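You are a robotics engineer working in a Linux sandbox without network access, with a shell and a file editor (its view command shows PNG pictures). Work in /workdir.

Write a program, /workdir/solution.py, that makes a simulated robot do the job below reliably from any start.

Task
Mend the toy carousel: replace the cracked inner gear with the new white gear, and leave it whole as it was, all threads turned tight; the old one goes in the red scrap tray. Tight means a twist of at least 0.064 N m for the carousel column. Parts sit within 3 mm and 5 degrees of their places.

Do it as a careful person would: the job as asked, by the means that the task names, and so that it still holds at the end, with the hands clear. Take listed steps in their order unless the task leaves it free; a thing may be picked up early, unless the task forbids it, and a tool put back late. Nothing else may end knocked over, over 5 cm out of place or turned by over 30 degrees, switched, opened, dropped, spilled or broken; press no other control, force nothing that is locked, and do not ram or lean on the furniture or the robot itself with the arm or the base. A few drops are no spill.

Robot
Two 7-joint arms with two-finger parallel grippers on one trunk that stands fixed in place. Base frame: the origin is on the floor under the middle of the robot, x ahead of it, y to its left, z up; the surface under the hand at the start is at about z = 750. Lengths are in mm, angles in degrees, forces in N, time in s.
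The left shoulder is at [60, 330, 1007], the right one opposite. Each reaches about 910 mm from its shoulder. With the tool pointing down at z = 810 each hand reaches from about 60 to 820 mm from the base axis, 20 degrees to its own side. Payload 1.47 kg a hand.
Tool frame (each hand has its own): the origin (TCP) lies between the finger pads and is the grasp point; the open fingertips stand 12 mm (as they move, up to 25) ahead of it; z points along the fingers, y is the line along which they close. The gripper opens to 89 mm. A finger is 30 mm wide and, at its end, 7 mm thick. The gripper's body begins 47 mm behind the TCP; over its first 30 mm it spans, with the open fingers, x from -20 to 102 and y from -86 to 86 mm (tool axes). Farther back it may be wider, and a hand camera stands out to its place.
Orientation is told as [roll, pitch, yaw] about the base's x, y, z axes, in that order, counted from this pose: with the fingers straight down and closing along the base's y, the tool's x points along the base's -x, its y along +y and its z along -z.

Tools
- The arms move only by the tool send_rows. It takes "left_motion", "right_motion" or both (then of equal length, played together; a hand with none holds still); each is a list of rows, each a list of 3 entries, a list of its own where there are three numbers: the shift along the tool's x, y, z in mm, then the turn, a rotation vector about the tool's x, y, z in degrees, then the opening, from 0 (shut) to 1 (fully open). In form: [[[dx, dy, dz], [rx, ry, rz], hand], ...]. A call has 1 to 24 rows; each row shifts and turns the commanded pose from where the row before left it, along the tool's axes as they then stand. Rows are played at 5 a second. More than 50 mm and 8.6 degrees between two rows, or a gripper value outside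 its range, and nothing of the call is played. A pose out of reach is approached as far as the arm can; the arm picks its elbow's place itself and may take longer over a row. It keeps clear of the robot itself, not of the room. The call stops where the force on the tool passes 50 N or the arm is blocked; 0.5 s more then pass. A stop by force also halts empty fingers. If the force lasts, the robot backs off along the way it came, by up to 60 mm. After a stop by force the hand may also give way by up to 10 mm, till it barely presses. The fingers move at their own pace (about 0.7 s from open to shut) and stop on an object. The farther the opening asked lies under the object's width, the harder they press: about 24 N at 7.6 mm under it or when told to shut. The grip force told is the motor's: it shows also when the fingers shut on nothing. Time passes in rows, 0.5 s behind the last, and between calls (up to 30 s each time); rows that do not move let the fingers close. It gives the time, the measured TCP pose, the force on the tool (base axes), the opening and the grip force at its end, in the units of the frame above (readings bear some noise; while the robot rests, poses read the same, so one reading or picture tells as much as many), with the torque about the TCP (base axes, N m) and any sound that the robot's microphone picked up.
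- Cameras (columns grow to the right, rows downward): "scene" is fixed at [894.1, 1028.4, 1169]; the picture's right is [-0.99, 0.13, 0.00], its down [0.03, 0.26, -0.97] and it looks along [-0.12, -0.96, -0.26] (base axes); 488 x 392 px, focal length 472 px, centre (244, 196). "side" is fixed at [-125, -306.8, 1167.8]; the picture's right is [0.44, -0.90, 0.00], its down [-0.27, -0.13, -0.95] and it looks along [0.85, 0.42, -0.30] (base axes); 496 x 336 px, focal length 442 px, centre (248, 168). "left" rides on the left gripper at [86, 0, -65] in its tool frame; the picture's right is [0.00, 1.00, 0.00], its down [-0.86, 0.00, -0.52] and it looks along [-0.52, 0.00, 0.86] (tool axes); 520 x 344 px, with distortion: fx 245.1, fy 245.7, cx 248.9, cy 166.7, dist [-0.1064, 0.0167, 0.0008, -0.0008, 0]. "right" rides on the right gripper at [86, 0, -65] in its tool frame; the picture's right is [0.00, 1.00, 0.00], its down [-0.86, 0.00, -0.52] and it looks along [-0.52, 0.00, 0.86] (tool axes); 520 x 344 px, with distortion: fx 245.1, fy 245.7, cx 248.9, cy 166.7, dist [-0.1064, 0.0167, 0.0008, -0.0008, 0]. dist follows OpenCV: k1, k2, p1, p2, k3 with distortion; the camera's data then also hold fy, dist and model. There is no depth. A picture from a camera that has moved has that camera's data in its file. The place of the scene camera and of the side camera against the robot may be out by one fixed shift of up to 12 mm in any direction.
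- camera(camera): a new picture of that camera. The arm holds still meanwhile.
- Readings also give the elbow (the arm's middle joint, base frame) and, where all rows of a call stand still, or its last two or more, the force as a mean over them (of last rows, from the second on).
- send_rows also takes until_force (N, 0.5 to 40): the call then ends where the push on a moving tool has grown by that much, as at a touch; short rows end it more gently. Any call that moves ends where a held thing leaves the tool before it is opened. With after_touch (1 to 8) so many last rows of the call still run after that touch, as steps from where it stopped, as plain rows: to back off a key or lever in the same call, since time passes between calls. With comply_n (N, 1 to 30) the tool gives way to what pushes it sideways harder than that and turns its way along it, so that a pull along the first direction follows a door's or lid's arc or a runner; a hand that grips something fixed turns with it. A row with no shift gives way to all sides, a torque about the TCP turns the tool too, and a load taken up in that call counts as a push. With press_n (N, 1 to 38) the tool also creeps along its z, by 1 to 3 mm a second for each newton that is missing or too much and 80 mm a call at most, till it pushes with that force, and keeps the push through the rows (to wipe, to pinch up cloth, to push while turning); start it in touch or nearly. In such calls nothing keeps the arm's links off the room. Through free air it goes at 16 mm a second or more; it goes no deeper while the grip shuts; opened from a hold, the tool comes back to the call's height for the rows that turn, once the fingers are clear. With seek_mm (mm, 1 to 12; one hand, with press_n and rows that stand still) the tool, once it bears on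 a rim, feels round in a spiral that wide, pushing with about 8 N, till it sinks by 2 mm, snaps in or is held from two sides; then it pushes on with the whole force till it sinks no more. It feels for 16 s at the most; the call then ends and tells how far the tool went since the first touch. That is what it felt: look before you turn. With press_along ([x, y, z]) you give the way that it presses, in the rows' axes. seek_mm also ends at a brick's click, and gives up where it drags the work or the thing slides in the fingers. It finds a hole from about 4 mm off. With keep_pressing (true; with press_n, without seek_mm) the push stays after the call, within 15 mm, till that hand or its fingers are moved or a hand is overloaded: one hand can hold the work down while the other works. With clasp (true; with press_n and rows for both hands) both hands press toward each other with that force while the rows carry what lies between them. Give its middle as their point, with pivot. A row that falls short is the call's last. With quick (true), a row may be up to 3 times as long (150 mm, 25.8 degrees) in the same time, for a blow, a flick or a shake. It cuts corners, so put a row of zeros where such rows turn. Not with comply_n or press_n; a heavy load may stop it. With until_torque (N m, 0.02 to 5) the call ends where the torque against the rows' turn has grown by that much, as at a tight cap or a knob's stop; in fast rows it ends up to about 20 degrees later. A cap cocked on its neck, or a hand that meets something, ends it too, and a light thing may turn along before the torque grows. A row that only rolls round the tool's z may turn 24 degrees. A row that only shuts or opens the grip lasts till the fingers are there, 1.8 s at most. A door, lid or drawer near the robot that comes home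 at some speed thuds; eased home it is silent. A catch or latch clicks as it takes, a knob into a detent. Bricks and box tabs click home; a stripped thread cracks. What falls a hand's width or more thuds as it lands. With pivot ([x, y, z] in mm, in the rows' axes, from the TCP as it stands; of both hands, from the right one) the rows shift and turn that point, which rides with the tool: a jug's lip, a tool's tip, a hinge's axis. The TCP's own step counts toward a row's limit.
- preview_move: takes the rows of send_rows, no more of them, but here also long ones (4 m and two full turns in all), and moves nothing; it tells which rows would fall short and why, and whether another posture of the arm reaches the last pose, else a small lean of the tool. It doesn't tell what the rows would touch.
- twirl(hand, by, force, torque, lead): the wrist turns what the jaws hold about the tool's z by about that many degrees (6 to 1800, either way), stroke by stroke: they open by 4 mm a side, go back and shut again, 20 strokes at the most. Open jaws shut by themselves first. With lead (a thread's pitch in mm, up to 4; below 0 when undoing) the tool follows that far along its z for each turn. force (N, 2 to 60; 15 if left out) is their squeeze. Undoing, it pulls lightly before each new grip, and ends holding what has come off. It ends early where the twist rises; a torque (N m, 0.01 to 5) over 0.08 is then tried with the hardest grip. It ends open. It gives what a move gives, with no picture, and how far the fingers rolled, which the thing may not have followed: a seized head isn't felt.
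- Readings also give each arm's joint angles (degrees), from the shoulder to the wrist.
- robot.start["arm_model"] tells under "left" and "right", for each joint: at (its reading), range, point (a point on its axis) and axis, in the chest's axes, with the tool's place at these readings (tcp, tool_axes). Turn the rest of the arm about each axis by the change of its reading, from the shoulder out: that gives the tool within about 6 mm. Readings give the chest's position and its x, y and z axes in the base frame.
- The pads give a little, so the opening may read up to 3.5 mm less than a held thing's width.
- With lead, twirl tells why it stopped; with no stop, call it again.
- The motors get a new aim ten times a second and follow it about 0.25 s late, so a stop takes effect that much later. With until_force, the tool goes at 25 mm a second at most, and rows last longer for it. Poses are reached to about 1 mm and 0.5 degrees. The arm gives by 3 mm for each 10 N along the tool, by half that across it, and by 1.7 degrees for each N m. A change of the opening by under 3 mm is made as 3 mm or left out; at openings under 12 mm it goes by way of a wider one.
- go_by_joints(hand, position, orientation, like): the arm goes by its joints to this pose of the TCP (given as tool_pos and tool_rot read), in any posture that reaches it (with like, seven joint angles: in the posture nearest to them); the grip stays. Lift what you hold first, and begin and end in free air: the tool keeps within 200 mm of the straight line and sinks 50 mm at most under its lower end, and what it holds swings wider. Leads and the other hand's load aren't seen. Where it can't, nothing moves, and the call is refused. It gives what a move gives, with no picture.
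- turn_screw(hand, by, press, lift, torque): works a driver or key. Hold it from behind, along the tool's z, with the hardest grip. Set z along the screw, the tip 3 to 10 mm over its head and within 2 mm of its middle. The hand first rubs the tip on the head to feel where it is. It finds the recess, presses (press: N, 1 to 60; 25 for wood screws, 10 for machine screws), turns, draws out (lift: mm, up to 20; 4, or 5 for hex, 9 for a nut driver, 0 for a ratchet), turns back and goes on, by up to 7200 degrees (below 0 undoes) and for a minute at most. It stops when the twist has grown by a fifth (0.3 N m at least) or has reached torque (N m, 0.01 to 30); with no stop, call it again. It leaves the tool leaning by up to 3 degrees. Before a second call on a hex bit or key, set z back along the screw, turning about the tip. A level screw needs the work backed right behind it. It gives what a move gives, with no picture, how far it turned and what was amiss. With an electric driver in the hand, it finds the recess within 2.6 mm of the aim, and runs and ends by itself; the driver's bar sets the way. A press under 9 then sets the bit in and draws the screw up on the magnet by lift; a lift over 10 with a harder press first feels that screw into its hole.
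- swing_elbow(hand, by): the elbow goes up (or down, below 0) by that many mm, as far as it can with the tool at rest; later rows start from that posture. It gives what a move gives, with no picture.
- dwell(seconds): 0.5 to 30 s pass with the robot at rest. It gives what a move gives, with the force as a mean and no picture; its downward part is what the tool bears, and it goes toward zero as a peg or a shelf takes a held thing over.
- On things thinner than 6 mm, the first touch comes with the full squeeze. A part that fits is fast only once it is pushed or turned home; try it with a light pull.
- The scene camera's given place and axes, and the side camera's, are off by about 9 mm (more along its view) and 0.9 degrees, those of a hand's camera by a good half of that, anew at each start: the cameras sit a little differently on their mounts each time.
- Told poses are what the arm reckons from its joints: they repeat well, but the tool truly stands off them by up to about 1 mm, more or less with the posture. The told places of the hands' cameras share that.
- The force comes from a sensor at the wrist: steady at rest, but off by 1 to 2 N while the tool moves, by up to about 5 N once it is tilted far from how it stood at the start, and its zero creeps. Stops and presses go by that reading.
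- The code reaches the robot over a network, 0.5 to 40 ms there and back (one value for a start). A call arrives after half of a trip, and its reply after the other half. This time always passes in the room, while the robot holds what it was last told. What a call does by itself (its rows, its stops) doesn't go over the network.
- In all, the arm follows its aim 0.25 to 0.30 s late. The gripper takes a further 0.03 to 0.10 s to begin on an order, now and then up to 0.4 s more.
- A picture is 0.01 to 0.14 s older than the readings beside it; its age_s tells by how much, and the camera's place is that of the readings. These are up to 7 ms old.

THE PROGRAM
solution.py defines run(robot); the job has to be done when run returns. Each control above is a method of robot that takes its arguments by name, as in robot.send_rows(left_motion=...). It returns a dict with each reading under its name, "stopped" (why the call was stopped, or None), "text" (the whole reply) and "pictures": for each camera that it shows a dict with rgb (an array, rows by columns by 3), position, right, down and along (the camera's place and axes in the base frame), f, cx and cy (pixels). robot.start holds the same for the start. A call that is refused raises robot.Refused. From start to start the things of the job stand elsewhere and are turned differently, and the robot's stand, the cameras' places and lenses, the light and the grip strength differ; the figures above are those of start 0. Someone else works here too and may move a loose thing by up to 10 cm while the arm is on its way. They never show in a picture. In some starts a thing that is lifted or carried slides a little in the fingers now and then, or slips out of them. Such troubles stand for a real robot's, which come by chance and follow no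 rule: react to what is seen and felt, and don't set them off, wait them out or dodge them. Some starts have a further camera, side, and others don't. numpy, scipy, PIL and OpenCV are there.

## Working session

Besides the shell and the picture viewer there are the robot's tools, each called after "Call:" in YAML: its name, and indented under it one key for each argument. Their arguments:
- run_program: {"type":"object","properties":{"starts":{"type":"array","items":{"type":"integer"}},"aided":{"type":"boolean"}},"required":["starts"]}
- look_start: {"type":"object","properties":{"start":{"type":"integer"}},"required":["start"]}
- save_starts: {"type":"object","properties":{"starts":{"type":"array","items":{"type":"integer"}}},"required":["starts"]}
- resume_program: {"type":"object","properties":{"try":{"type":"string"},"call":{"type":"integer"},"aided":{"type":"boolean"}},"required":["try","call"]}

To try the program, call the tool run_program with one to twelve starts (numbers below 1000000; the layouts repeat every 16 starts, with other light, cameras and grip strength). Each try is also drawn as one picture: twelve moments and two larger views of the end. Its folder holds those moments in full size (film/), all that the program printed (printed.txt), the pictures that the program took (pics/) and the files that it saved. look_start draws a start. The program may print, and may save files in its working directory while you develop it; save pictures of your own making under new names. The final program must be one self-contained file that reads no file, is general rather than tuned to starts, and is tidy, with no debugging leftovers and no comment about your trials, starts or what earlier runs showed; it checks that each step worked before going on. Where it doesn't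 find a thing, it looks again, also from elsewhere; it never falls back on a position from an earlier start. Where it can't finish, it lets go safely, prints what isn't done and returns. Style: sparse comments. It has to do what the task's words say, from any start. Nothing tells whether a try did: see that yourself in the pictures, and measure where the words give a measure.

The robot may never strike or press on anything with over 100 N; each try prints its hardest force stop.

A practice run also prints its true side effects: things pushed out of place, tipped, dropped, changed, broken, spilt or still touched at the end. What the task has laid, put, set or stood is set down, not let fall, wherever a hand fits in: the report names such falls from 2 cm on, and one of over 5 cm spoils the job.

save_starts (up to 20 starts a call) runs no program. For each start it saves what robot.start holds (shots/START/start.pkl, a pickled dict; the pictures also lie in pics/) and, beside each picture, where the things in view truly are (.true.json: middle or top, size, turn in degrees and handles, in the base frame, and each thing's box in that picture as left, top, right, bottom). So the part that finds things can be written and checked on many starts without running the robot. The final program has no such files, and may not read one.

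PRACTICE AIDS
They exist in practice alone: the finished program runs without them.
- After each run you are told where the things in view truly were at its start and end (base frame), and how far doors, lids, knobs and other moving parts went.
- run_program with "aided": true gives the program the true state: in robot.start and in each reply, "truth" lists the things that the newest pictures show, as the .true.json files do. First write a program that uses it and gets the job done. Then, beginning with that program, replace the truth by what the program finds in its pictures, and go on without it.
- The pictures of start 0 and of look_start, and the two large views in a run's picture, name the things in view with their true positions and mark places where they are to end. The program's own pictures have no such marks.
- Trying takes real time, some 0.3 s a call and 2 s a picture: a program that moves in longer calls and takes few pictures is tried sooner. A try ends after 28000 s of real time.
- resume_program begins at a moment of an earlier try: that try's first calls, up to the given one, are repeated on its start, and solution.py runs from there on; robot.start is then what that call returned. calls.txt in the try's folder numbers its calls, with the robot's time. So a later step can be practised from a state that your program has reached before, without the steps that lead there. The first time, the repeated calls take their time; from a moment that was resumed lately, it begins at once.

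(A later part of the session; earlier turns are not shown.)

Call:
run_program:
  starts: [21,26,30,17,32,34,35,39,41,43,45,47]
  aided: true

```text
start 21: the program ran to its end; ended at 590 s after 499 calls; force stops 0; side effects: none; picture: runs/020_start21/film.png
truly, at the start (base frame, mm): carousel base middle [647.0, 126.0, 804.0], turned -132.0 degrees; white gear middle [759.0, 356.0, 766.0], turned -75.0 degrees; carousel cover middle [647.0, 126.0, 799.0], turned -132.0 degrees; horse platform middle [647.0, 126.0, 855.0], turned -132.0 degrees; striped canopy middle [647.0, 126.0, 941.0], turned -132.0 degrees; carousel column middle [647.0, 126.0, 888.0], turned -132.0 degrees; scrap tray top [697.0, -118.0, 754.0], turned -51.0 degrees; red scrap tray middle [697.0, -118.0, 759.0], turned -51.0 degrees
truly, at the end (base frame, mm): carousel base middle [648.0, 127.0, 804.0], turned -132.0 degrees; white gear middle [624.0, 100.0, 782.0], turned 63.0 degrees; carousel cover middle [648.0, 126.0, 799.0], turned -131.0 degrees; horse platform middle [648.0, 127.0, 855.0], turned -134.0 degrees; striped canopy middle [647.0, 127.0, 941.0], turned -137.0 degrees; carousel column middle [648.0, 127.0, 889.0], turned 57.0 degrees; cracked inner gear middle [694.0, -115.0, 766.0], turned 153.0 degrees; scrap tray top [697.0, -118.0, 754.0], turned -51.0 degrees
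truly, parts that move: drive stick turns from 0 (shut) to 25 (open) degrees: -0 at the start, -0 to -0 on the way, -0 at the end; rear wheels turns from 0 (shut) to 360 (open) degrees: 0 at the start, 0 to 0 on the way, 0 at the end; front wheels turns from 0 (shut) to 360 (open) degrees: 0 at the start, 0 to 0 on the way, 0 at the end

start 26: the program ran to its end; ended at 281 s after 225 calls; force stops 0; side effects: none; picture: runs/020_start26/film.png
truly, at the start (base frame, mm): carousel base middle [674.0, -14.0, 804.0], turned -121.0 degrees; white gear middle [862.0, 73.0, 766.0], turned -125.0 degrees; carousel cover middle [674.0, -14.0, 799.0], turned -121.0 degrees; horse platform middle [674.0, -14.0, 855.0], turned -121.0 degrees; striped canopy middle [674.0, -14.0, 941.0], turned -121.0 degrees; carousel column middle [674.0, -14.0, 888.0], turned -121.0 degrees; scrap tray top [595.0, -237.0, 754.0], turned -145.0 degrees; red scrap tray middle [595.0, -237.0, 759.0], turned -145.0 degrees
truly, at the end (base frame, mm): carousel base middle [671.0, -15.0, 804.0], turned -119.0 degrees; white gear middle [862.0, 73.0, 766.0], turned -125.0 degrees; carousel cover middle [671.0, -15.0, 799.0], turned -119.0 degrees; horse platform middle [671.0, -15.0, 855.0], turned -119.0 degrees; striped canopy middle [507.0, -103.0, 782.0], turned -121.0 degrees; carousel column middle [491.0, -390.0, 792.0], turned -87.0 degrees; scrap tray top [595.0, -237.0, 754.0], turned -145.0 degrees
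truly, parts that move: drive stick turns from 0 (shut) to 25 (open) degrees: -0 at the start, -0 to -0 on the way, -0 at the end; rear wheels turns from 0 (shut) to 360 (open) degrees: 0 at the start, 0 to 0 on the way, 0 at the end; pink box lid turns from 0 (shut) to 115 (open) degrees: -0 at the start, -0 to -0 on the way, -0 at the end; blue pencil case lid turns from 0 (shut) to 115 (open) degrees: -0 at the start, -0 to -0 on the way, -0 at the end; front wheels turns from 0 (shut) to 360 (open) degrees: 0 at the start, 0 to 0 on the way, 0 at the end
Stopped: the column could not be set down.
Not done: take off the column; take off the platform; take off the cover; take off the drive wheel; scrap the cracked gear; fit the white gear; fit the drive wheel; fit the cover; fit the platform; fit the column; fit the canopy

start 30: the program ran to its end; ended at 631 s after 534 calls; force stops 0; side effects: none; picture: runs/020_start30/film.png
truly, at the start (base frame, mm): carousel base middle [628.0, 159.0, 804.0], turned -170.0 degrees; white gear middle [863.0, 265.0, 766.0], turned -157.0 degrees; carousel cover middle [628.0, 159.0, 799.0], turned -170.0 degrees; horse platform middle [628.0, 159.0, 855.0], turned -170.0 degrees; striped canopy middle [628.0, 159.0, 941.0], turned -170.0 degrees; carousel column middle [628.0, 159.0, 888.0], turned -170.0 degrees; scrap tray top [559.0, -46.0, 754.0], turned -107.0 degrees; red scrap tray middle [559.0, -46.0, 759.0], turned -107.0 degrees
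truly, at the end (base frame, mm): carousel base middle [626.0, 158.0, 804.0], turned -172.0 degrees; white gear middle [589.0, 153.0, 782.0], turned -145.0 degrees; carousel cover middle [626.0, 159.0, 799.0], turned -171.0 degrees; horse platform middle [626.0, 158.0, 855.0], turned -170.0 degrees; striped canopy middle [625.0, 158.0, 941.0], turned -170.0 degrees; carousel column middle [626.0, 158.0, 888.0], turned -36.0 degrees; cracked inner gear middle [558.0, -46.0, 766.0], turned 143.0 degrees; scrap tray top [559.0, -46.0, 754.0], turned -107.0 degrees
truly, parts that move: front wheels turns from 0 (shut) to 360 (open) degrees: 0 at the start, 0 to 0 on the way, 0 at the end; rear wheels turns from 0 (shut) to 360 (open) degrees: 0 at the start, 0 to 0 on the way, 0 at the end

start 17: the program ran to its end; ended at 615 s after 520 calls; force stops 0; side effects: none; picture: runs/020_start17/film.png
truly, at the start (base frame, mm): carousel base middle [479.0, 370.0, 804.0], turned -72.0 degrees; white gear middle [476.0, 582.0, 766.0], turned -85.0 degrees; carousel cover middle [479.0, 370.0, 799.0], turned -72.0 degrees; horse platform middle [479.0, 370.0, 855.0], turned -72.0 degrees; striped canopy middle [479.0, 370.0, 941.0], turned -72.0 degrees; carousel column middle [479.0, 370.0, 888.0], turned -72.0 degrees; scrap tray top [532.0, 147.0, 754.0], turned -79.0 degrees; red scrap tray middle [532.0, 147.0, 759.0], turned -79.0 degrees; blue spares dish middle [476.0, 582.0, 759.0], turned -85.0 degrees
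truly, at the end (base frame, mm): carousel base middle [479.0, 371.0, 804.0], turned -72.0 degrees; white gear middle [491.0, 336.0, 782.0], turned 174.0 degrees; carousel cover middle [480.0, 372.0, 799.0], turned -70.0 degrees; horse platform middle [480.0, 372.0, 855.0], turned -69.0 degrees; striped canopy middle [479.0, 371.0, 941.0], turned -72.0 degrees; carousel column middle [479.0, 371.0, 888.0], turned 107.0 degrees; cracked inner gear middle [533.0, 146.0, 766.0], turned -21.0 degrees; scrap tray top [532.0, 147.0, 754.0], turned -79.0 degrees; blue spares dish middle [476.0, 582.0, 759.0], turned -85.0 degrees
truly, parts that move: drive stick turns from 0 (shut) to 25 (open) degrees: -0 at the start, -0 to -0 on the way, -0 at the end; rear wheels turns from 0 (shut) to 360 (open) degrees: 0 at the start, 0 to 0 on the way, 0 at the end; front wheels turns from 0 (shut) to 360 (open) degrees: 0 at the start, 0 to 0 on the way, 0 at the end; light button slides from 0 (shut) to 3 (open) mm: -0 at the start, -0 to -0 on the way, -0 at the end

start 32: the program ran to its end; ended at 329 s after 324 calls; force stops 0; side effects: none; picture: runs/020_start32/film.png
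truly, at the start (base frame, mm): carousel base middle [592.0, 6.0, 804.0], turned -122.0 degrees; white gear middle [806.0, 197.0, 766.0], turned -134.0 degrees; carousel cover middle [592.0, 6.0, 799.0], turned -122.0 degrees; horse platform middle [592.0, 6.0, 855.0], turned -122.0 degrees; striped canopy middle [592.0, 6.0, 941.0], turned -122.0 degrees; carousel column middle [592.0, 6.0, 888.0], turned -122.0 degrees; scrap tray top [498.0, -185.0, 754.0], turned -160.0 degrees; red scrap tray middle [498.0, -185.0, 759.0], turned -160.0 degrees; rear wheels middle [691.0, -402.0, 765.0], turned to 0.0 degrees (shut 0.0, open 360.0)
truly, at the end (base frame, mm): carousel base middle [591.0, 6.0, 804.0], turned -122.0 degrees; white gear middle [806.0, 197.0, 766.0], turned -134.0 degrees; carousel cover middle [592.0, 6.0, 799.0], turned -122.0 degrees; horse platform middle [591.0, 6.0, 855.0], turned -122.0 degrees; striped canopy middle [791.0, 358.0, 782.0], turned -89.0 degrees; carousel column middle [592.0, -131.0, 792.0], turned -105.0 degrees; scrap tray top [498.0, -185.0, 754.0], turned -160.0 degrees; red scrap tray middle [498.0, -185.0, 759.0], turned -160.0 degrees; plush flower middle [773.0, -135.0, 768.0]; artificial plant middle [861.0, -35.0, 781.0], turned -174.0 degrees; blue spares dish middle [806.0, 197.0, 759.0], turned -134.0 degrees; striped plush pig middle [836.0, -201.0, 776.0]; remote control middle [863.0, -255.0, 761.0], turned 179.0 degrees; plush puppy middle [969.0, -147.0, 768.0]; radio car middle [738.0, -379.0, 777.0], turned 27.0 degrees
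truly, parts that move: rear wheels turns from 0 (shut) to 360 (open) degrees: 0 at the start, 0 to 0 on the way, 0 at the end; drive stick turns from 0 (shut) to 25 (open) degrees: -0 at the start, -0 to -0 on the way, -0 at the end; front wheels turns from 0 (shut) to 360 (open) degrees: 0 at the start, 0 to 0 on the way, 0 at the end
the platform could not be approached; trying again
the platform could not be approached; trying again
the platform could not be approached; trying again
the platform could not be approached; trying again
     ^^^^^^^^^^^^^^^^^^^^^^^^^^^^^^^^^^^^^^^
SystemError: dev limit: the platform could not be approached; trying again

start 34: the program ran to its end; ended at 621 s after 537 calls; force stops 0; side effects: none; picture: runs/020_start34/film.png
truly, at the start (base frame, mm): carousel base middle [656.0, 107.0, 804.0], turned -131.0 degrees; white gear middle [874.0, 251.0, 766.0], turned -107.0 degrees; carousel cover middle [656.0, 107.0, 799.0], turned -131.0 degrees; horse platform middle [656.0, 107.0, 855.0], turned -131.0 degrees; striped canopy middle [656.0, 107.0, 941.0], turned -131.0 degrees; carousel column middle [656.0, 107.0, 888.0], turned -131.0 degrees; scrap tray top [608.0, -82.0, 754.0], turned -143.0 degrees; red scrap tray middle [608.0, -82.0, 759.0], turned -143.0 degrees
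truly, at the end (base frame, mm): carousel base middle [657.0, 104.0, 804.0], turned -129.0 degrees; white gear middle [634.0, 76.0, 782.0], turned -46.0 degrees; carousel cover middle [657.0, 104.0, 799.0], turned -130.0 degrees; horse platform middle [658.0, 104.0, 855.0], turned -123.0 degrees; striped canopy middle [657.0, 104.0, 941.0], turned -131.0 degrees; carousel column middle [657.0, 104.0, 889.0], turned 58.0 degrees; cracked inner gear middle [608.0, -82.0, 766.0], turned 143.0 degrees; scrap tray top [608.0, -82.0, 754.0], turned -143.0 degrees
truly, parts that move: drive stick turns from 0 (shut) to 25 (open) degrees: -0 at the start, -0 to -0 on the way, -0 at the end; rear wheels turns from 0 (shut) to 360 (open) degrees: 0 at the start, 0 to 0 on the way, 0 at the end; front wheels turns from 0 (shut) to 360 (open) degrees: 0 at the start, 0 to 0 on the way, 0 at the end

start 35: the program ran to its end; ended at 797 s after 568 calls; force stops 0; side effects: none; picture: runs/020_start35/film.png
truly, at the start (base frame, mm): carousel base middle [665.0, 94.0, 804.0], turned -154.0 degrees; white gear middle [824.0, 240.0, 766.0], turned -150.0 degrees; carousel cover middle [665.0, 94.0, 799.0], turned -154.0 degrees; horse platform middle [665.0, 94.0, 855.0], turned -154.0 degrees; striped canopy middle [665.0, 94.0, 941.0], turned -154.0 degrees; carousel column middle [665.0, 94.0, 888.0], turned -154.0 degrees; scrap tray top [500.0, -36.0, 754.0], turned -141.0 degrees; red scrap tray middle [500.0, -36.0, 759.0], turned -141.0 degrees
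truly, at the end (base frame, mm): carousel base middle [665.0, 94.0, 804.0], turned -154.0 degrees; white gear middle [633.0, 78.0, 782.0], turned -118.0 degrees; carousel cover middle [665.0, 94.0, 799.0], turned -155.0 degrees; horse platform middle [666.0, 94.0, 855.0], turned -153.0 degrees; striped canopy middle [665.0, 94.0, 941.0], turned -154.0 degrees; carousel column middle [665.0, 94.0, 889.0], turned 34.0 degrees; cracked inner gear middle [499.0, -35.0, 766.0], turned 141.0 degrees; scrap tray top [500.0, -36.0, 754.0], turned -141.0 degrees
truly, parts that move: drive stick turns from 0 (shut) to 25 (open) degrees: -0 at the start, -0 to -0 on the way, -0 at the end; rear wheels turns from 0 (shut) to 360 (open) degrees: 0 at the start, 0 to 0 on the way, 0 at the end; front wheels turns from 0 (shut) to 360 (open) degrees: 0 at the start, 0 to 0 on the way, 0 at the end
the white gear did not go onto its seat; trying again

start 39: the program ran to its end; ended at 559 s after 517 calls; force stops 1, the hardest at 50 N; side effects: carousel column is still touched; picture: runs/020_start39/film.png
truly, at the start (base frame, mm): carousel base middle [676.0, 140.0, 804.0], turned -107.0 degrees; white gear middle [773.0, 334.0, 766.0], turned -83.0 degrees; carousel cover middle [676.0, 140.0, 799.0], turned -107.0 degrees; horse platform middle [676.0, 140.0, 855.0], turned -107.0 degrees; striped canopy middle [676.0, 140.0, 941.0], turned -107.0 degrees; carousel column middle [676.0, 140.0, 888.0], turned -107.0 degrees; scrap tray top [683.0, -107.0, 754.0], turned -93.0 degrees
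truly, at the end (base frame, mm): carousel base middle [599.0, 278.0, 804.0], turned 3.0 degrees; white gear middle [635.0, 279.0, 782.0], turned 11.0 degrees; carousel cover middle [598.0, 277.0, 799.0], turned 3.0 degrees; horse platform middle [598.0, 277.0, 855.0], turned 94.0 degrees; striped canopy middle [612.0, 611.0, 782.0], turned -63.0 degrees; carousel column middle [599.0, 278.0, 892.0], turned -17.0 degrees; cracked inner gear middle [683.0, -105.0, 766.0], turned -34.0 degrees; scrap tray top [683.0, -107.0, 754.0], turned -93.0 degrees; blue spares dish middle [773.0, 334.0, 759.0], turned -83.0 degrees; artificial plant middle [933.0, 184.0, 781.0], turned -129.0 degrees; carousel leaflet middle [965.0, 468.0, 883.0], turned -89.0 degrees; red scrap tray middle [683.0, -107.0, 759.0], turned -93.0 degrees; plush flower middle [942.0, 51.0, 768.0]
truly, parts that move: drive stick turns from 0 (shut) to 25 (open) degrees: -0 at the start, -0 to -0 on the way, -0 at the end; front wheels turns from 0 (shut) to 360 (open) degrees: 0 at the start, 0 to 0 on the way, 0 at the end; rear wheels turns from 0 (shut) to 360 (open) degrees: 0 at the start, 0 to 0 on the way, 0 at the end
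the platform could not be approached; trying again
the platform could not be approached; trying again
the column has not caught its thread; trying again
the hand did not get where it was sent (stopped in row 6 (left hand): the force on the tool passed its limit at 50 N (the readings are from after the stop); the commanded pose is now the measured one); trying again
^^^^^^^^^^^^^^^^^^^^^^^^^^^
SystemError: dev limit: the hand did not get where it was sent (out of reach); trying again

start 41: the program ran to its end; ended at 549 s after 466 calls; force stops 2, the hardest at 50 N; side effects: carousel column is still touched; picture: runs/020_start41/film.png
truly, at the start (base frame, mm): carousel base middle [649.0, 51.0, 804.0], turned -128.0 degrees; white gear middle [797.0, 170.0, 766.0], turned -107.0 degrees; carousel cover middle [649.0, 51.0, 799.0], turned -128.0 degrees; horse platform middle [649.0, 51.0, 855.0], turned -128.0 degrees; striped canopy middle [649.0, 51.0, 941.0], turned -128.0 degrees; carousel column middle [649.0, 51.0, 888.0], turned -128.0 degrees; scrap tray top [426.0, -102.0, 754.0], turned -166.0 degrees; red scrap tray middle [426.0, -102.0, 759.0], turned -166.0 degrees
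truly, at the end (base frame, mm): carousel base middle [638.0, 205.0, 804.0], turned -23.0 degrees; white gear middle [672.0, 191.0, 783.0], turned 152.0 degrees; carousel cover middle [639.0, 205.0, 800.0], turned -23.0 degrees; horse platform middle [638.0, 205.0, 855.0], turned -29.0 degrees; striped canopy middle [802.0, 346.0, 782.0], turned -100.0 degrees; carousel column middle [638.0, 205.0, 892.0], turned -46.0 degrees; cracked inner gear middle [425.0, -101.0, 766.0], turned 131.0 degrees; scrap tray top [426.0, -102.0, 754.0], turned -166.0 degrees; blue spares dish middle [797.0, 170.0, 759.0], turned -107.0 degrees; artificial plant middle [861.0, -35.0, 781.0], turned -174.0 degrees; plush flower middle [773.0, -135.0, 768.0]; red scrap tray middle [426.0, -102.0, 759.0], turned -166.0 degrees; carousel leaflet middle [1077.0, 133.0, 883.0], turned -133.0 degrees
truly, parts that move: drive stick turns from 0 (shut) to 25 (open) degrees: -0 at the start, -0 to -0 on the way, -0 at the end; rear wheels turns from 0 (shut) to 360 (open) degrees: 0 at the start, 0 to 0 on the way, 0 at the end; front wheels turns from 0 (shut) to 360 (open) degrees: 0 at the start, 0 to 0 on the way, 0 at the end
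the column has not caught its thread; trying again
the hand did not get where it was sent (stopped in row 6 (left hand): the force on the tool passed its limit at 50 N (the readings are from after the stop); the commanded pose is now the measured one); trying again
the hand did not get where it was sent (stopped in row 3 (left hand): the force on the tool passed its limit at 50 N (the readings are from after the stop); the commanded pose is now the measured one); trying again
the hand did not get where it was sent (out of reach); trying again
^^^^^^^^^^^^^^^^^^^^^^^^^^^
SystemError: dev limit: the hand did not get where it was sent (out of reach); trying again

start 43: the program ran to its end; ended at 248 s after 204 calls; force stops 0; side effects: none; picture: runs/020_start43/film.png
truly, at the start (base frame, mm): carousel base middle [574.0, 15.0, 804.0], turned 179.0 degrees; white gear middle [833.0, 119.0, 766.0], turned -132.0 degrees; carousel cover middle [574.0, 15.0, 799.0], turned 179.0 degrees; horse platform middle [574.0, 15.0, 855.0], turned 179.0 degrees; striped canopy middle [574.0, 15.0, 941.0], turned 179.0 degrees; carousel column middle [574.0, 15.0, 888.0], turned 179.0 degrees; scrap tray top [473.0, -240.0, 754.0], turned -131.0 degrees; red scrap tray middle [473.0, -240.0, 759.0], turned -131.0 degrees
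truly, at the end (base frame, mm): carousel base middle [575.0, 14.0, 804.0], turned -180.0 degrees; white gear middle [833.0, 119.0, 766.0], turned -132.0 degrees; carousel cover middle [575.0, 14.0, 799.0], turned -180.0 degrees; horse platform middle [575.0, 14.0, 855.0], turned -180.0 degrees; striped canopy middle [623.0, -162.0, 782.0], turned 170.0 degrees; carousel column middle [590.0, 134.0, 792.0], turned -9.0 degrees; scrap tray top [473.0, -240.0, 754.0], turned -131.0 degrees
truly, parts that move: drive stick turns from 0 (shut) to 25 (open) degrees: -0 at the start, -0 to -0 on the way, -0 at the end; front wheels turns from 0 (shut) to 360 (open) degrees: 0 at the start, 0 to 0 on the way, 0 at the end; rear wheels turns from 0 (shut) to 360 (open) degrees: 0 at the start, 0 to 0 on the way, 0 at the end
Stopped: the column could not be set down.
Not done: take off the column; take off the platform; take off the cover; take off the drive wheel; scrap the cracked gear; fit the white gear; fit the drive wheel; fit the cover; fit the platform; fit the column; fit the canopy

start 45: the program ran to its end; ended at 621 s after 531 calls; force stops 0; side effects: none; picture: runs/020_start45/film.png
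truly, at the start (base frame, mm): carousel base middle [417.0, 387.0, 804.0], turned -143.0 degrees; white gear middle [477.0, 621.0, 766.0], turned -115.0 degrees; carousel cover middle [417.0, 387.0, 799.0], turned -143.0 degrees; horse platform middle [417.0, 387.0, 855.0], turned -143.0 degrees; striped canopy middle [417.0, 387.0, 941.0], turned -143.0 degrees; carousel column middle [417.0, 387.0, 888.0], turned -143.0 degrees; scrap tray top [534.0, 119.0, 754.0], turned -92.0 degrees; red scrap tray middle [534.0, 119.0, 759.0], turned -92.0 degrees
truly, at the end (base frame, mm): carousel base middle [420.0, 388.0, 804.0], turned -144.0 degrees; white gear middle [390.0, 367.0, 782.0], turned -117.0 degrees; carousel cover middle [420.0, 389.0, 799.0], turned -144.0 degrees; horse platform middle [420.0, 388.0, 855.0], turned -145.0 degrees; striped canopy middle [420.0, 388.0, 941.0], turned -143.0 degrees; carousel column middle [420.0, 388.0, 888.0], turned 38.0 degrees; cracked inner gear middle [534.0, 121.0, 766.0], turned 156.0 degrees; scrap tray top [534.0, 119.0, 754.0], turned -92.0 degrees; blue spares dish middle [477.0, 621.0, 759.0], turned -115.0 degrees
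truly, parts that move: rear wheels turns from 0 (shut) to 360 (open) degrees: 0 at the start, 0 to 0 on the way, 0 at the end; front wheels turns from 0 (shut) to 360 (open) degrees: 0 at the start, 0 to 0 on the way, 0 at the end; drive stick turns from 0 (shut) to 25 (open) degrees: -0 at the start, -0 to -0 on the way, -0 at the end; light button slides from 0 (shut) to 3 (open) mm: -0 at the start, -0 to -0 on the way, -0 at the end

start 47: the program ran to its end; ended at 725 s after 570 calls; force stops 0; side effects: none; picture: runs/020_start47/film.png
truly, at the start (base frame, mm): carousel base middle [468.0, 378.0, 804.0], turned -113.0 degrees; white gear middle [463.0, 651.0, 766.0], turned -92.0 degrees; carousel cover middle [468.0, 378.0, 799.0], turned -113.0 degrees; horse platform middle [468.0, 378.0, 855.0], turned -113.0 degrees; striped canopy middle [468.0, 378.0, 941.0], turned -113.0 degrees; carousel column middle [468.0, 378.0, 888.0], turned -113.0 degrees; scrap tray top [478.0, 125.0, 754.0], turned -87.0 degrees; red scrap tray middle [478.0, 125.0, 759.0], turned -87.0 degrees; blue spares dish middle [463.0, 651.0, 759.0], turned -92.0 degrees; artificial plant middle [683.0, 484.0, 781.0], turned -129.0 degrees; plush flower middle [692.0, 351.0, 768.0]
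truly, at the end (base frame, mm): carousel base middle [468.0, 380.0, 804.0], turned -112.0 degrees; white gear middle [454.0, 346.0, 782.0], turned -62.0 degrees; carousel cover middle [467.0, 380.0, 799.0], turned -112.0 degrees; horse platform middle [468.0, 381.0, 855.0], turned -101.0 degrees; striped canopy middle [468.0, 381.0, 941.0], turned -113.0 degrees; carousel column middle [468.0, 380.0, 888.0], turned 66.0 degrees; cracked inner gear middle [477.0, 126.0, 766.0], turned 153.0 degrees; scrap tray top [478.0, 125.0, 754.0], turned -87.0 degrees; blue spares dish middle [463.0, 651.0, 759.0], turned -92.0 degrees
truly, parts that move: drive stick turns from 0 (shut) to 25 (open) degrees: -0 at the start, -0 to -0 on the way, -0 at the end; front wheels turns from 0 (shut) to 360 (open) degrees: 0 at the start, 0 to 0 on the way, 0 at the end; rear wheels turns from 0 (shut) to 360 (open) degrees: 0 at the start, 0 to 0 on the way, 0 at the end
the white gear did not go onto its seat; trying again
```

```bash
cd /workdir; python dev/sumr.py runs/020_* | cut -c1-700; awk '/> set_down/{c++} c>=2' runs/020_start26/log.txt | cut -c1-180 | head -24; grep -B8 -A25 "> column_holds" runs/020_start41/log.txt | tail -60 | cut -c1-200
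```

```text
020_start17 |rem:cano@32 |rem:colu@54 rg9 |rem:plat@148 |rem:cove@173 |rem:driv@200 |scr:crac@224 |fit:whit@261 seek803 |fit:driv@295 seek826 |fit:cove@329 seek832 |fit:plat@364 seek854 |fit:colu@396 rg6 snug(.10 .10 .10 .10 .10 .38 n18) |fit:cano@492 

020_start21 |rem:cano@33 |rem:colu@58 rg9 |rem:plat@147 |rem:cove@176 |rem:driv@200 |scr:crac@227 |fit:whit@260 seek802 |fit:driv@288 seek830 |fit:cove@319 |fit:plat@346 seek854 |fit:colu@379 rg6 snug(.08 .09 .10 .11 .12 .12 n10) |fit:cano@467 

020_start26 |rem:cano@64 |rem:colu@87 rg9 "Stopped: the column could not be set down." "Not done: take off the column; take off the platform; take off the cover; take off the drive wheel; scrap the cracked gear; fit the white gear; fit the drive wheel; fit the cover; fit the platform; fit the column; fit the canopy" B[-3,-1,2] 

020_start30 |rem:cano@33 |rem:colu@55 rg9 |rem:plat@153 |rem:cove@180 |rem:driv@207 |scr:crac@231 |fit:whit@267 seek803 B[-3,-1,-1] |fit:driv@319 seek826 |fit:cove@353 |fit:plat@383 |fit:colu@411 rg6 snug(.11 .11 .12 .10 .13 .13 n15) |fit:cano@502 

020_start32 |rem:cano@33 |rem:colu@58 rg9 |rem:plat@166 "the platform could not be approached" "the platform could not be approached" "the platform could not be approached" "the platform could not be approached" "the platform could not be approached" 

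020_start34 |rem:cano@33 |rem:colu@58 rg9 |rem:plat@159 |rem:cove@185 |rem:driv@217 |scr:crac@244 |fit:whit@279 roll |fit:driv@336 seek827 |fit:cove@365 |fit:plat@393 |fit:colu@417 rg6 snug(.11 .10 .11 .11 .12 .13 n10) B[1,-3,2] |fit:cano@505 

020_start35 |rem:cano@33 |rem:colu@55 rg9 |rem:plat@156 |rem:cove@185 |rem:driv@210 |scr:crac@237 |fit:whit@274 seek824 seek824 seek824 seek824 seek824 "the white gear did not go onto its seat" seek825 seek824 seek824 seek802 |fit:driv@372 |fit:cove@402 |fit:plat@430 |fit:colu@458 rg6 snug(.12 .11 .13 .10 .12 .12 n12) |fit:cano@541 

020_start39 |rem:cano@33 |rem:colu@58 rg9 |rem:plat@155 "the platform could not be approached" "the platform could not be approached" d4.2/0.49 |rem:cove@268 |rem:driv@294 |scr:crac@318 |fit:whit@354 |fit:driv@387 seek825 |fit:cove@421 |fit:plat@449 seek856 |fit:colu@481 d2.0/0.67 "the column has not caught its thread" "the hand did not get where it was sent (stopped in row 6 (left hand): the force on the tool passed its limit at 50 N (the readings are from after the stop); the commanded pose is now the measured one)" "the hand did not get where it was sent (out of reach)" 

020_start41 |rem:cano@33 |rem:colu@58 rg9 B[-1,-3,2] |rem:plat@163 |rem:cove@192 |rem:driv@216 |scr:crac@241 |fit:whit@277 seek802 |fit:driv@336 |fit:cove@367 |fit:plat@397 seek855 |fit:colu@427 "the column has not caught its thread" "the hand did not get where it was sent (stopped in row 6 (left hand): the force on the tool passed its limit at 50 N (the readings are from after the stop); the commanded pose is now the measured one)" "the hand did not get where it was sent (stopped in row 3 (left hand): the force on the tool passed its limit at 50 N (the readings are from after the stop); the commanded pose is now the measured one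)" "the hand did not get where it was sent (out of reach)" "the

020_start43 |rem:cano@33 |rem:colu@55 rg9 "Stopped: the column could not be set down." "Not done: take off the column; take off the platform; take off the cover; take off the drive wheel; scrap the cracked gear; fit the white gear; fit the drive wheel; fit the cover; fit the platform; fit the column; fit the canopy" B[1,-1,-359] 

020_start45 |rem:cano@32 |rem:colu@55 rg9 |rem:plat@150 |rem:cove@182 |rem:driv@207 |scr:crac@230 |fit:whit@264 seek803 |fit:driv@296 search seek827 |fit:cove@334 seek832 |fit:plat@364 seek856 |fit:colu@395 d1.5/0.61 rg6 snug(.10 .10 .09 .09 .16 .33 n20) |fit:cano@501 

020_start47 |rem:cano@32 |rem:colu@55 rg9 |rem:plat@154 |rem:cove@181 |rem:driv@207 |scr:crac@232 |fit:whit@269 seek824 seek824 seek824 seek824 seek824 "the white gear did not go onto its seat" seek802 |fit:driv@345 seek829 |fit:cove@376 |fit:plat@405 seek854 |fit:colu@438 rg6 snug(.10 .11 .10 .11 .10 .38 n20) |fit:cano@539 

> set_down
#168 t214 r1  p[668.2 -17.4 969.7] r[0.1 -0.1 -152.7] F[0.0 -0.2 -1.4] T[0.050 0.020 0.010] w29.2 f27.8  
#169 t216 r7  p[706.4 -197.5 969.1] r[0.0 0.0 -168.2] F[0.0 0.4 -0.5] T[-0.030 0.000 0.000] w29.2 f28.6  
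#170 t218 r6  p[706.3 -198.3 836.0] r[0.1 0.0 -168.2] F[-0.4 0.2 -0.8] T[-0.030 -0.060 0.000] w29.2 f27.7  
#171 t218 r1  p[706.6 -198.5 837.0] r[0.0 0.0 -168.2] F[-0.1 0.1 -0.4] T[-0.010 -0.030 0.000] w29.2 f28.4  
#172 pic right
  other rear wheels
   INHAND column true-model(tool) [0.7 -0.5 20.4] tilt 1 model lean 0.1
#173 t220 r10 until_force=3 p[706.5 -198.3 833.5] r[0.0 0.0 -168.2] F[0.1 0.2 0.3] T[0.000 -0.020 0.000] w29.2 f27.7 STOP TOUCH as was asked; the commanded pose now lies on the  
#174 t220 r9 until_force=3 p[706.7 -198.3 833.3] r[0.1 0.0 -168.2] F[0.1 0.2 0.3] T[-0.020 -0.030 0.010] w29.2 f27.8 STOP TOUCH as was asked; the commanded pose now lies on the  
#175 t222 r1  p[706.6 -198.7 857.4] r[0.0 0.0 -168.2] F[-0.1 0.1 -0.5] T[-0.020 -0.010 0.000] w29.2 f27.8  
#176 t223 r1  p[706.6 -197.9 883.2] r[0.0 0.0 -168.2] F[-0.2 0.1 -0.2] T[-0.010 -0.040 0.000] w29.2 f27.6  
#177 t225 r2  p[706.6 -198.7 933.1] r[0.0 0.0 -168.2] F[-0.2 0.1 -0.5] T[-0.020 -0.030 0.000] w29.2 f27.6  
#178 t228 r10  p[536.7 -437.3 932.1] r[-0.3 0.2 166.8] F[-0.4 -0.1 -0.3] T[0.020 -0.060 0.010] w29.2 f28.0  
#179 t229 r4  p[537.9 -437.6 836.5] r[0.0 0.1 167.0] F[-0.1 -0.2 -0.5] T[0.030 -0.030 -0.010] w29.2 f27.9  
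#180 t230 r1  p[537.4 -437.8 836.1] r[0.0 0.0 167.0] F[-0.2 0.1 -0.2] T[0.000 -0.040 0.010] w29.2 f28.0  
#181 pic right
  other pink box lid
  other pink box
  other blue pencil case lid
   INHAND column true-model(tool) [0.6 -1.0 19.5] tilt 0 model lean 0.1
#182 t231 r10 until_force=3 p[537.6 -437.4 833.6] r[0.0 0.1 167.0] F[0.0 0.0 0.1] T[-0.010 -0.030 0.000] w29.2 f27.4 STOP TOUCH as was asked; the commanded pose now lies on the  
#183 t232 r9 until_force=3 p[537.8 -437.5 833.6] r[0.0 0.1 167.0] F[-0.1 -0.1 0.1] T[0.000 -0.040 0.010] w29.2 f28.0 STOP TOUCH as was asked; the commanded pose now lies on the  
#184 t233 r1  p[536.6 -437.3 857.8] r[0.0 -0.3 167.1] F[-0.1 -0.1 -0.5] T[0.030 -0.020 0.000] w29.2 f27.8  
#148 t177 l1  p[648.9 47.1 917.5] r[0.2 -0.3 44.7] F[0.5 -0.6 -0.9] T[0.080 0.060 0.010] w29.6 f28.1  
#149 t178 l3  p[648.9 47.3 917.3] r[0.3 -0.3 44.7] F[0.3 -0.2 -0.8] T[0.030 0.040 0.010] w29.6 f27.9  
#150 t179 l1  p[649.2 47.8 913.5] r[0.0 0.1 44.2] F[-0.1 0.7 -0.4] T[0.040 0.020 0.010] w29.6 f27.4  
#151 t180 l5  p[648.7 47.8 913.4] r[-0.3 -0.5 154.8] F[-1.5 2.4 0.5] T[0.150 0.110 0.010] w29.6 f27.6  
#152 t181 l2  p[649.2 47.0 933.4] r[-0.1 -0.2 154.4] F[0.0 -0.2 -0.9] T[0.030 0.000 0.010] w29.6 f28.2  
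> set_down
#153 t182 l1  p[648.7 47.4 967.2] r[-0.1 -0.3 154.3] F[0.3 -0.6 -1.9] T[0.080 0.040 0.010] w29.6 f27.6  
#154 t184 l7  p[464.6 35.1 968.8] r[0.0 0.0 144.0] F[0.6 0.2 -0.5] T[-0.020 0.080 0.000] w29.6 f28.1  
#155 t186 l6  p[465.2 34.5 835.5] r[0.0 0.0 143.9] F[0.3 -0.1 -0.6] T[0.000 0.040 0.000] w29.6 f28.0  
#156 t187 l1  p[465.1 34.5 836.0] r[0.0 0.0 144.0] F[0.2 -0.3 -0.6] T[0.040 0.020 0.010] w29.6 f27.9  
#157 pic left
   INHAND column true-model(tool) [0.2 0.2 -0.6] tilt 1 model lean 0.4
#158 t189 l10 until_force=3 p[465.9 34.3 813.1] r[0.0 0.0 144.0] F[0.2 -0.3 -0.2] T[0.040 -0.020 0.010] w29.6 f27.5 STOP TOUCH as was asked; the commanded pose now lies on the  
#159 t190 l1  p[464.9 34.3 813.1] r[0.0 0.0 144.0] F[0.2 0.1 0.0] T[-0.020 0.020 0.010] w48.4 f0.1  
#160 t191 l1  p[464.8 34.5 837.9] r[0.0 0.0 143.9] F[0.4 0.1 -0.6] T[-0.030 0.050 0.000] w48.4 f0.1  
#161 t192 l1  p[465.3 34.4 863.7] r[0.0 0.1 144.0] F[-0.3 -0.3 0.0] T[0.040 -0.040 0.010] w48.4 f0.0  
#162 t193 l1  p[465.1 34.3 863.2] r[0.0 0.0 144.0] F[0.2 -0.1 0.0] T[0.010 0.030 0.000] w48.4 f0.1  
#163 pic left
     spot gold r24 [465.5 34.4 749.5 82.9 0.0 0.0] score 0.61 0.0s
   see column True [465.5 34.4 749.5 82.9] moved 0.6 ERR [-0.5 0.4] true [466.0, 34.0, 792.0] yaw -68.0 tilt 0
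=== remove platform at call 163
> grasp platform
> hover platform
#164 t194 l2  p[464.7 35.0 920.7] r[0.0 0.0 144.0] F[0.2 0.6 -0.3] T[-0.080 0.010 0.000] w52.4 f0.1  
#165 t196 l6  p[648.6 47.5 922.1] r[0.0 0.1 -178.2] F[0.2 0.0 -0.4] T[0.000 0.030 0.010] w52.4 f0.2  
--
#446 t522 l1  p[648.8 47.5 934.1] r[-0.1 -0.1 -95.8] F[0.6 0.0 -0.7] T[-0.010 0.080 0.010] w29.6 f28.1  
#447 t523 l1  p[649.1 48.5 934.8] r[-0.1 -0.1 -95.8] F[0.4 0.1 -0.6] T[-0.030 0.040 0.020] w29.6 f27.7  
#448 t524 l1  p[647.3 47.8 934.2] r[0.4 -0.1 -95.3] F[0.3 0.1 -0.9] T[-0.030 0.040 0.020] w29.6 f27.6  
#449 t525 l1  p[649.2 49.3 934.7] r[-0.3 0.1 -95.8] F[0.4 -0.1 -0.8] T[0.000 0.050 0.020] w29.6 f28.2  
> slide_on column
#450 t527 l8 until_force=3 p[648.3 47.7 918.6] r[0.1 0.2 -95.8] F[-2.3 0.5 0.3] T[0.040 -0.160 0.020] w29.6 f27.6 STOP TOUCH as was asked; the commanded pose now lies on the  
> tighten
#451 t530 l10 until_torque=0.05 press_n=3 p[648.0 47.9 918.2] r[0.0 -0.1 44.1] F[0.6 -2.8 1.9] T[0.020 0.140 0.030] w29.6 f28.0  
> column_holds
#452 t531 l1  p[648.0 48.2 918.3] r[-0.1 0.0 44.1] F[1.3 -2.9 -2.9] T[-0.120 -0.020 0.000] w29.6 f27.8  
#453 t532 l3  p[647.9 48.2 918.3] r[-0.1 0.0 44.1] F[1.2 -3.1 -2.9] T[-0.080 -0.010 0.000] w29.6 f28.0  
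#454 t532 l1  p[648.0 47.9 918.2] r[0.0 0.0 44.2] F[-2.0 -2.0 0.2] T[-0.030 0.060 0.020] w29.6 f27.6  
PRINT the column has not caught its thread; trying again
> back_off
#455 t534 l1  p[648.4 48.1 942.8] r[0.3 -0.1 44.6] F[0.6 0.0 -9.4] T[-0.020 0.080 0.020] w29.6 f27.8  
#456 t536 l1  p[648.4 48.8 966.8] r[0.3 -0.1 44.6] F[0.7 -0.1 -9.6] T[0.020 0.090 0.030] w29.6 f27.6  
> set_down
#457 t537 l1  p[648.5 48.7 968.9] r[0.3 -0.1 44.1] F[0.4 -0.4 -9.4] T[0.060 0.050 0.010] w29.6 f27.8  
#458 t541 l17  p[649.2 204.0 968.7] r[0.0 -0.2 167.8] F[0.3 -0.2 -9.3] T[0.040 0.030 0.030] w29.6 f27.7  
#459 t543 l6  p[656.5 202.0 908.0] r[-0.3 1.5 167.8] F[-0.1 0.1 -6.7] T[-0.230 0.050 0.010] w29.2 f27.4 STOP the force on the tool passed its limit at 50 N (the readings are from after the stop); the 
PRINT the hand did not get where it was sent (stopped in row 6 (left hand): the force on the tool passed its limit at 50 N (the readings are from after the stop); the commanded pose is now the measure
> back_off
#460 t544 l1  p[656.0 201.6 930.0] r[-0.3 1.3 167.8] F[0.6 -1.0 -11.0] T[0.150 0.170 0.020] w29.2 f27.7  
#461 t544 l1  p[656.0 201.4 955.1] r[-0.3 1.3 167.8] F[-0.4 -0.4 -10.2] T[0.050 0.030 0.030] w29.2 f28.1  
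> set_down
#462 t546 l3  p[656.0 200.9 902.6] r[-0.2 1.5 167.8] F[-1.2 0.0 -7.1] T[0.040 0.080 0.010] w29.2 f27.7 STOP the force on the tool passed its limit at 50 N (the readings are from after the stop); the 
PRINT the hand did not get where it was sent (stopped in row 3 (left hand): the force on the tool passed its limit at 50 N (the readings are from after the stop); the commanded pose is now the measure
> back_off
#463 t547 l1  p[655.0 200.8 924.2] r[-0.2 1.4 167.8] F[0.5 -0.2 -10.6] T[0.030 0.090 0.010] w29.2 f27.6  
#464 t547 l1  p[655.6 200.7 948.8] r[-0.2 1.4 167.8] F[0.5 -0.3 -11.2] T[0.020 0.080 0.010] w29.2 f27.7  
> set_down
#465 t549 l3  p[655.3 201.9 894.5] r[-0.2 1.4 167.9] F[-8.9 3.2 28.3] T[0.230 0.630 0.020] w29.2 f28.6  
PRINT the hand did not get where it was sent (out of reach); trying again
> back_off
```

```bash
cd /workdir; for r in 26 43; do grep -A16 "> column_holds" runs/020_start$r/log.txt | cut -c1-170; done; grep -h INHAND runs/0{19,20}*/log.txt | awk '{for(i=1;i<=NF;i++) if($i ~ /\]$/){z=$i; sub(/\]/,"",z); if (z+0>2.2|| z+0<-2.2) print $2,$3,z}}' | sort | uniq -c | sort -k2,2 | awk '{printf "%s %s %s; ", $1,$2,$4}'
```

```text
> column_holds
#163 t208 r1  p[674.6 -15.0 918.5] r[0.1 0.0 97.2] F[-0.1 0.2 -0.6] T[-0.030 -0.030 -0.010] w29.2 f28.0  
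#164 t209 r3  p[674.7 -14.9 918.8] r[0.1 0.0 97.2] F[-0.1 0.2 -0.5] T[-0.020 -0.040 0.000] w29.2 f27.7  
#165 t210 r1  p[675.0 -14.7 914.8] r[0.1 -0.1 97.2] F[-0.1 0.1 -0.1] T[-0.020 0.000 0.000] w29.2 f27.8  
#166 t211 r5  p[674.9 -14.8 914.9] r[0.2 0.3 -152.5] F[0.0 -0.2 0.1] T[-0.050 -0.030 0.000] w29.2 f27.8  
#167 t212 r2  p[674.9 -15.3 933.7] r[0.1 0.4 -152.7] F[-0.1 0.0 -0.3] T[-0.030 -0.070 0.010] w29.2 f21.3  
> set_down
#168 t214 r1  p[668.2 -17.4 969.7] r[0.1 -0.1 -152.7] F[0.0 -0.2 -1.4] T[0.050 0.020 0.010] w29.2 f27.8  
#169 t216 r7  p[706.4 -197.5 969.1] r[0.0 0.0 -168.2] F[0.0 0.4 -0.5] T[-0.030 0.000 0.000] w29.2 f28.6  
#170 t218 r6  p[706.3 -198.3 836.0] r[0.1 0.0 -168.2] F[-0.4 0.2 -0.8] T[-0.030 -0.060 0.000] w29.2 f27.7  
#171 t218 r1  p[706.6 -198.5 837.0] r[0.0 0.0 -168.2] F[-0.1 0.1 -0.4] T[-0.010 -0.030 0.000] w29.2 f28.4  
#172 pic right
  other rear wheels
   INHAND column true-model(tool) [0.7 -0.5 20.4] tilt 1 model lean 0.1
#173 t220 r10 until_force=3 p[706.5 -198.3 833.5] r[0.0 0.0 -168.2] F[0.1 0.2 0.3] T[0.000 -0.020 0.000] w29.2 f27.7 STOP TOUCH as was asked; the commanded pose now lies 
#174 t220 r9 until_force=3 p[706.7 -198.3 833.3] r[0.1 0.0 -168.2] F[0.1 0.2 0.3] T[-0.020 -0.030 0.010] w29.2 f27.8 STOP TOUCH as was asked; the commanded pose now lies 
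#175 t222 r1  p[706.6 -198.7 857.4] r[0.0 0.0 -168.2] F[-0.1 0.1 -0.5] T[-0.020 -0.010 0.000] w29.2 f27.8  
> column_holds
#140 t171 l1  p[575.0 14.6 917.0] r[0.2 -0.2 38.7] F[0.2 0.1 -0.6] T[0.000 0.030 0.020] w29.6 f27.9  
#141 t172 l3  p[575.0 14.4 916.9] r[0.2 -0.2 38.7] F[0.3 0.1 -0.6] T[0.000 0.040 0.010] w29.6 f28.2  
#142 t173 l1  p[575.4 14.1 913.0] r[0.2 -0.2 38.7] F[0.0 0.2 0.6] T[0.020 0.050 0.020] w29.6 f27.7  
#143 t174 l5  p[575.4 14.1 913.0] r[0.2 -0.3 148.6] F[-0.2 -0.3 0.1] T[-0.010 0.040 0.010] w29.6 f28.2  
#144 t175 l2  p[575.3 14.4 932.6] r[0.1 -0.4 148.5] F[0.2 0.1 -0.9] T[-0.010 0.020 0.010] w29.6 f5.0  
> set_down
#145 t177 l1  p[575.6 14.4 967.8] r[0.1 0.3 148.5] F[0.1 0.1 -0.7] T[0.000 0.020 0.020] w29.6 f27.4  
#146 t180 l5  p[695.1 76.7 968.8] r[0.2 0.0 178.3] F[0.2 0.3 -0.8] T[-0.040 0.030 0.010] w29.2 f28.1  
#147 t181 l6  p[709.8 70.4 836.1] r[0.3 0.1 178.3] F[0.3 0.0 -0.5] T[0.010 0.040 0.020] w29.2 f27.5  
#148 t182 l1  p[709.8 70.4 835.4] r[0.2 0.0 178.3] F[0.3 0.1 -0.4] T[0.010 0.040 0.020] w29.2 f27.7  
#149 pic left
  other carousel leaflet
  other plush puppy
   INHAND column true-model(tool) [0.1 0.1 13.5] tilt 1 model lean 0.1
#150 t184 l10 until_force=3 p[709.7 70.2 827.1] r[0.2 0.0 178.3] F[0.5 0.2 0.2] T[0.000 0.070 0.020] w29.2 f27.7 STOP TOUCH as was asked; the commanded pose now lies on t
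#151 t185 l8 until_force=3 p[709.8 69.8 827.0] r[-0.3 -0.2 178.3] F[0.7 0.1 0.2] T[0.010 0.070 0.010] w29.2 f27.7 STOP TOUCH as was asked; the commanded pose now lies on 
1 column 13.5; 1 column 16.2; 1 column 16.8; 1 column 16.9; 1 column 19.4; 1 column 19.5; 1 column 20.1; 1 column 20.2; 1 column 4.1; 2 column 19.7; 2 column 20.4; 1 cracked -2.5; 1 cracked 2.7; 1 platform 2.4; 1 white -2.3; 
```

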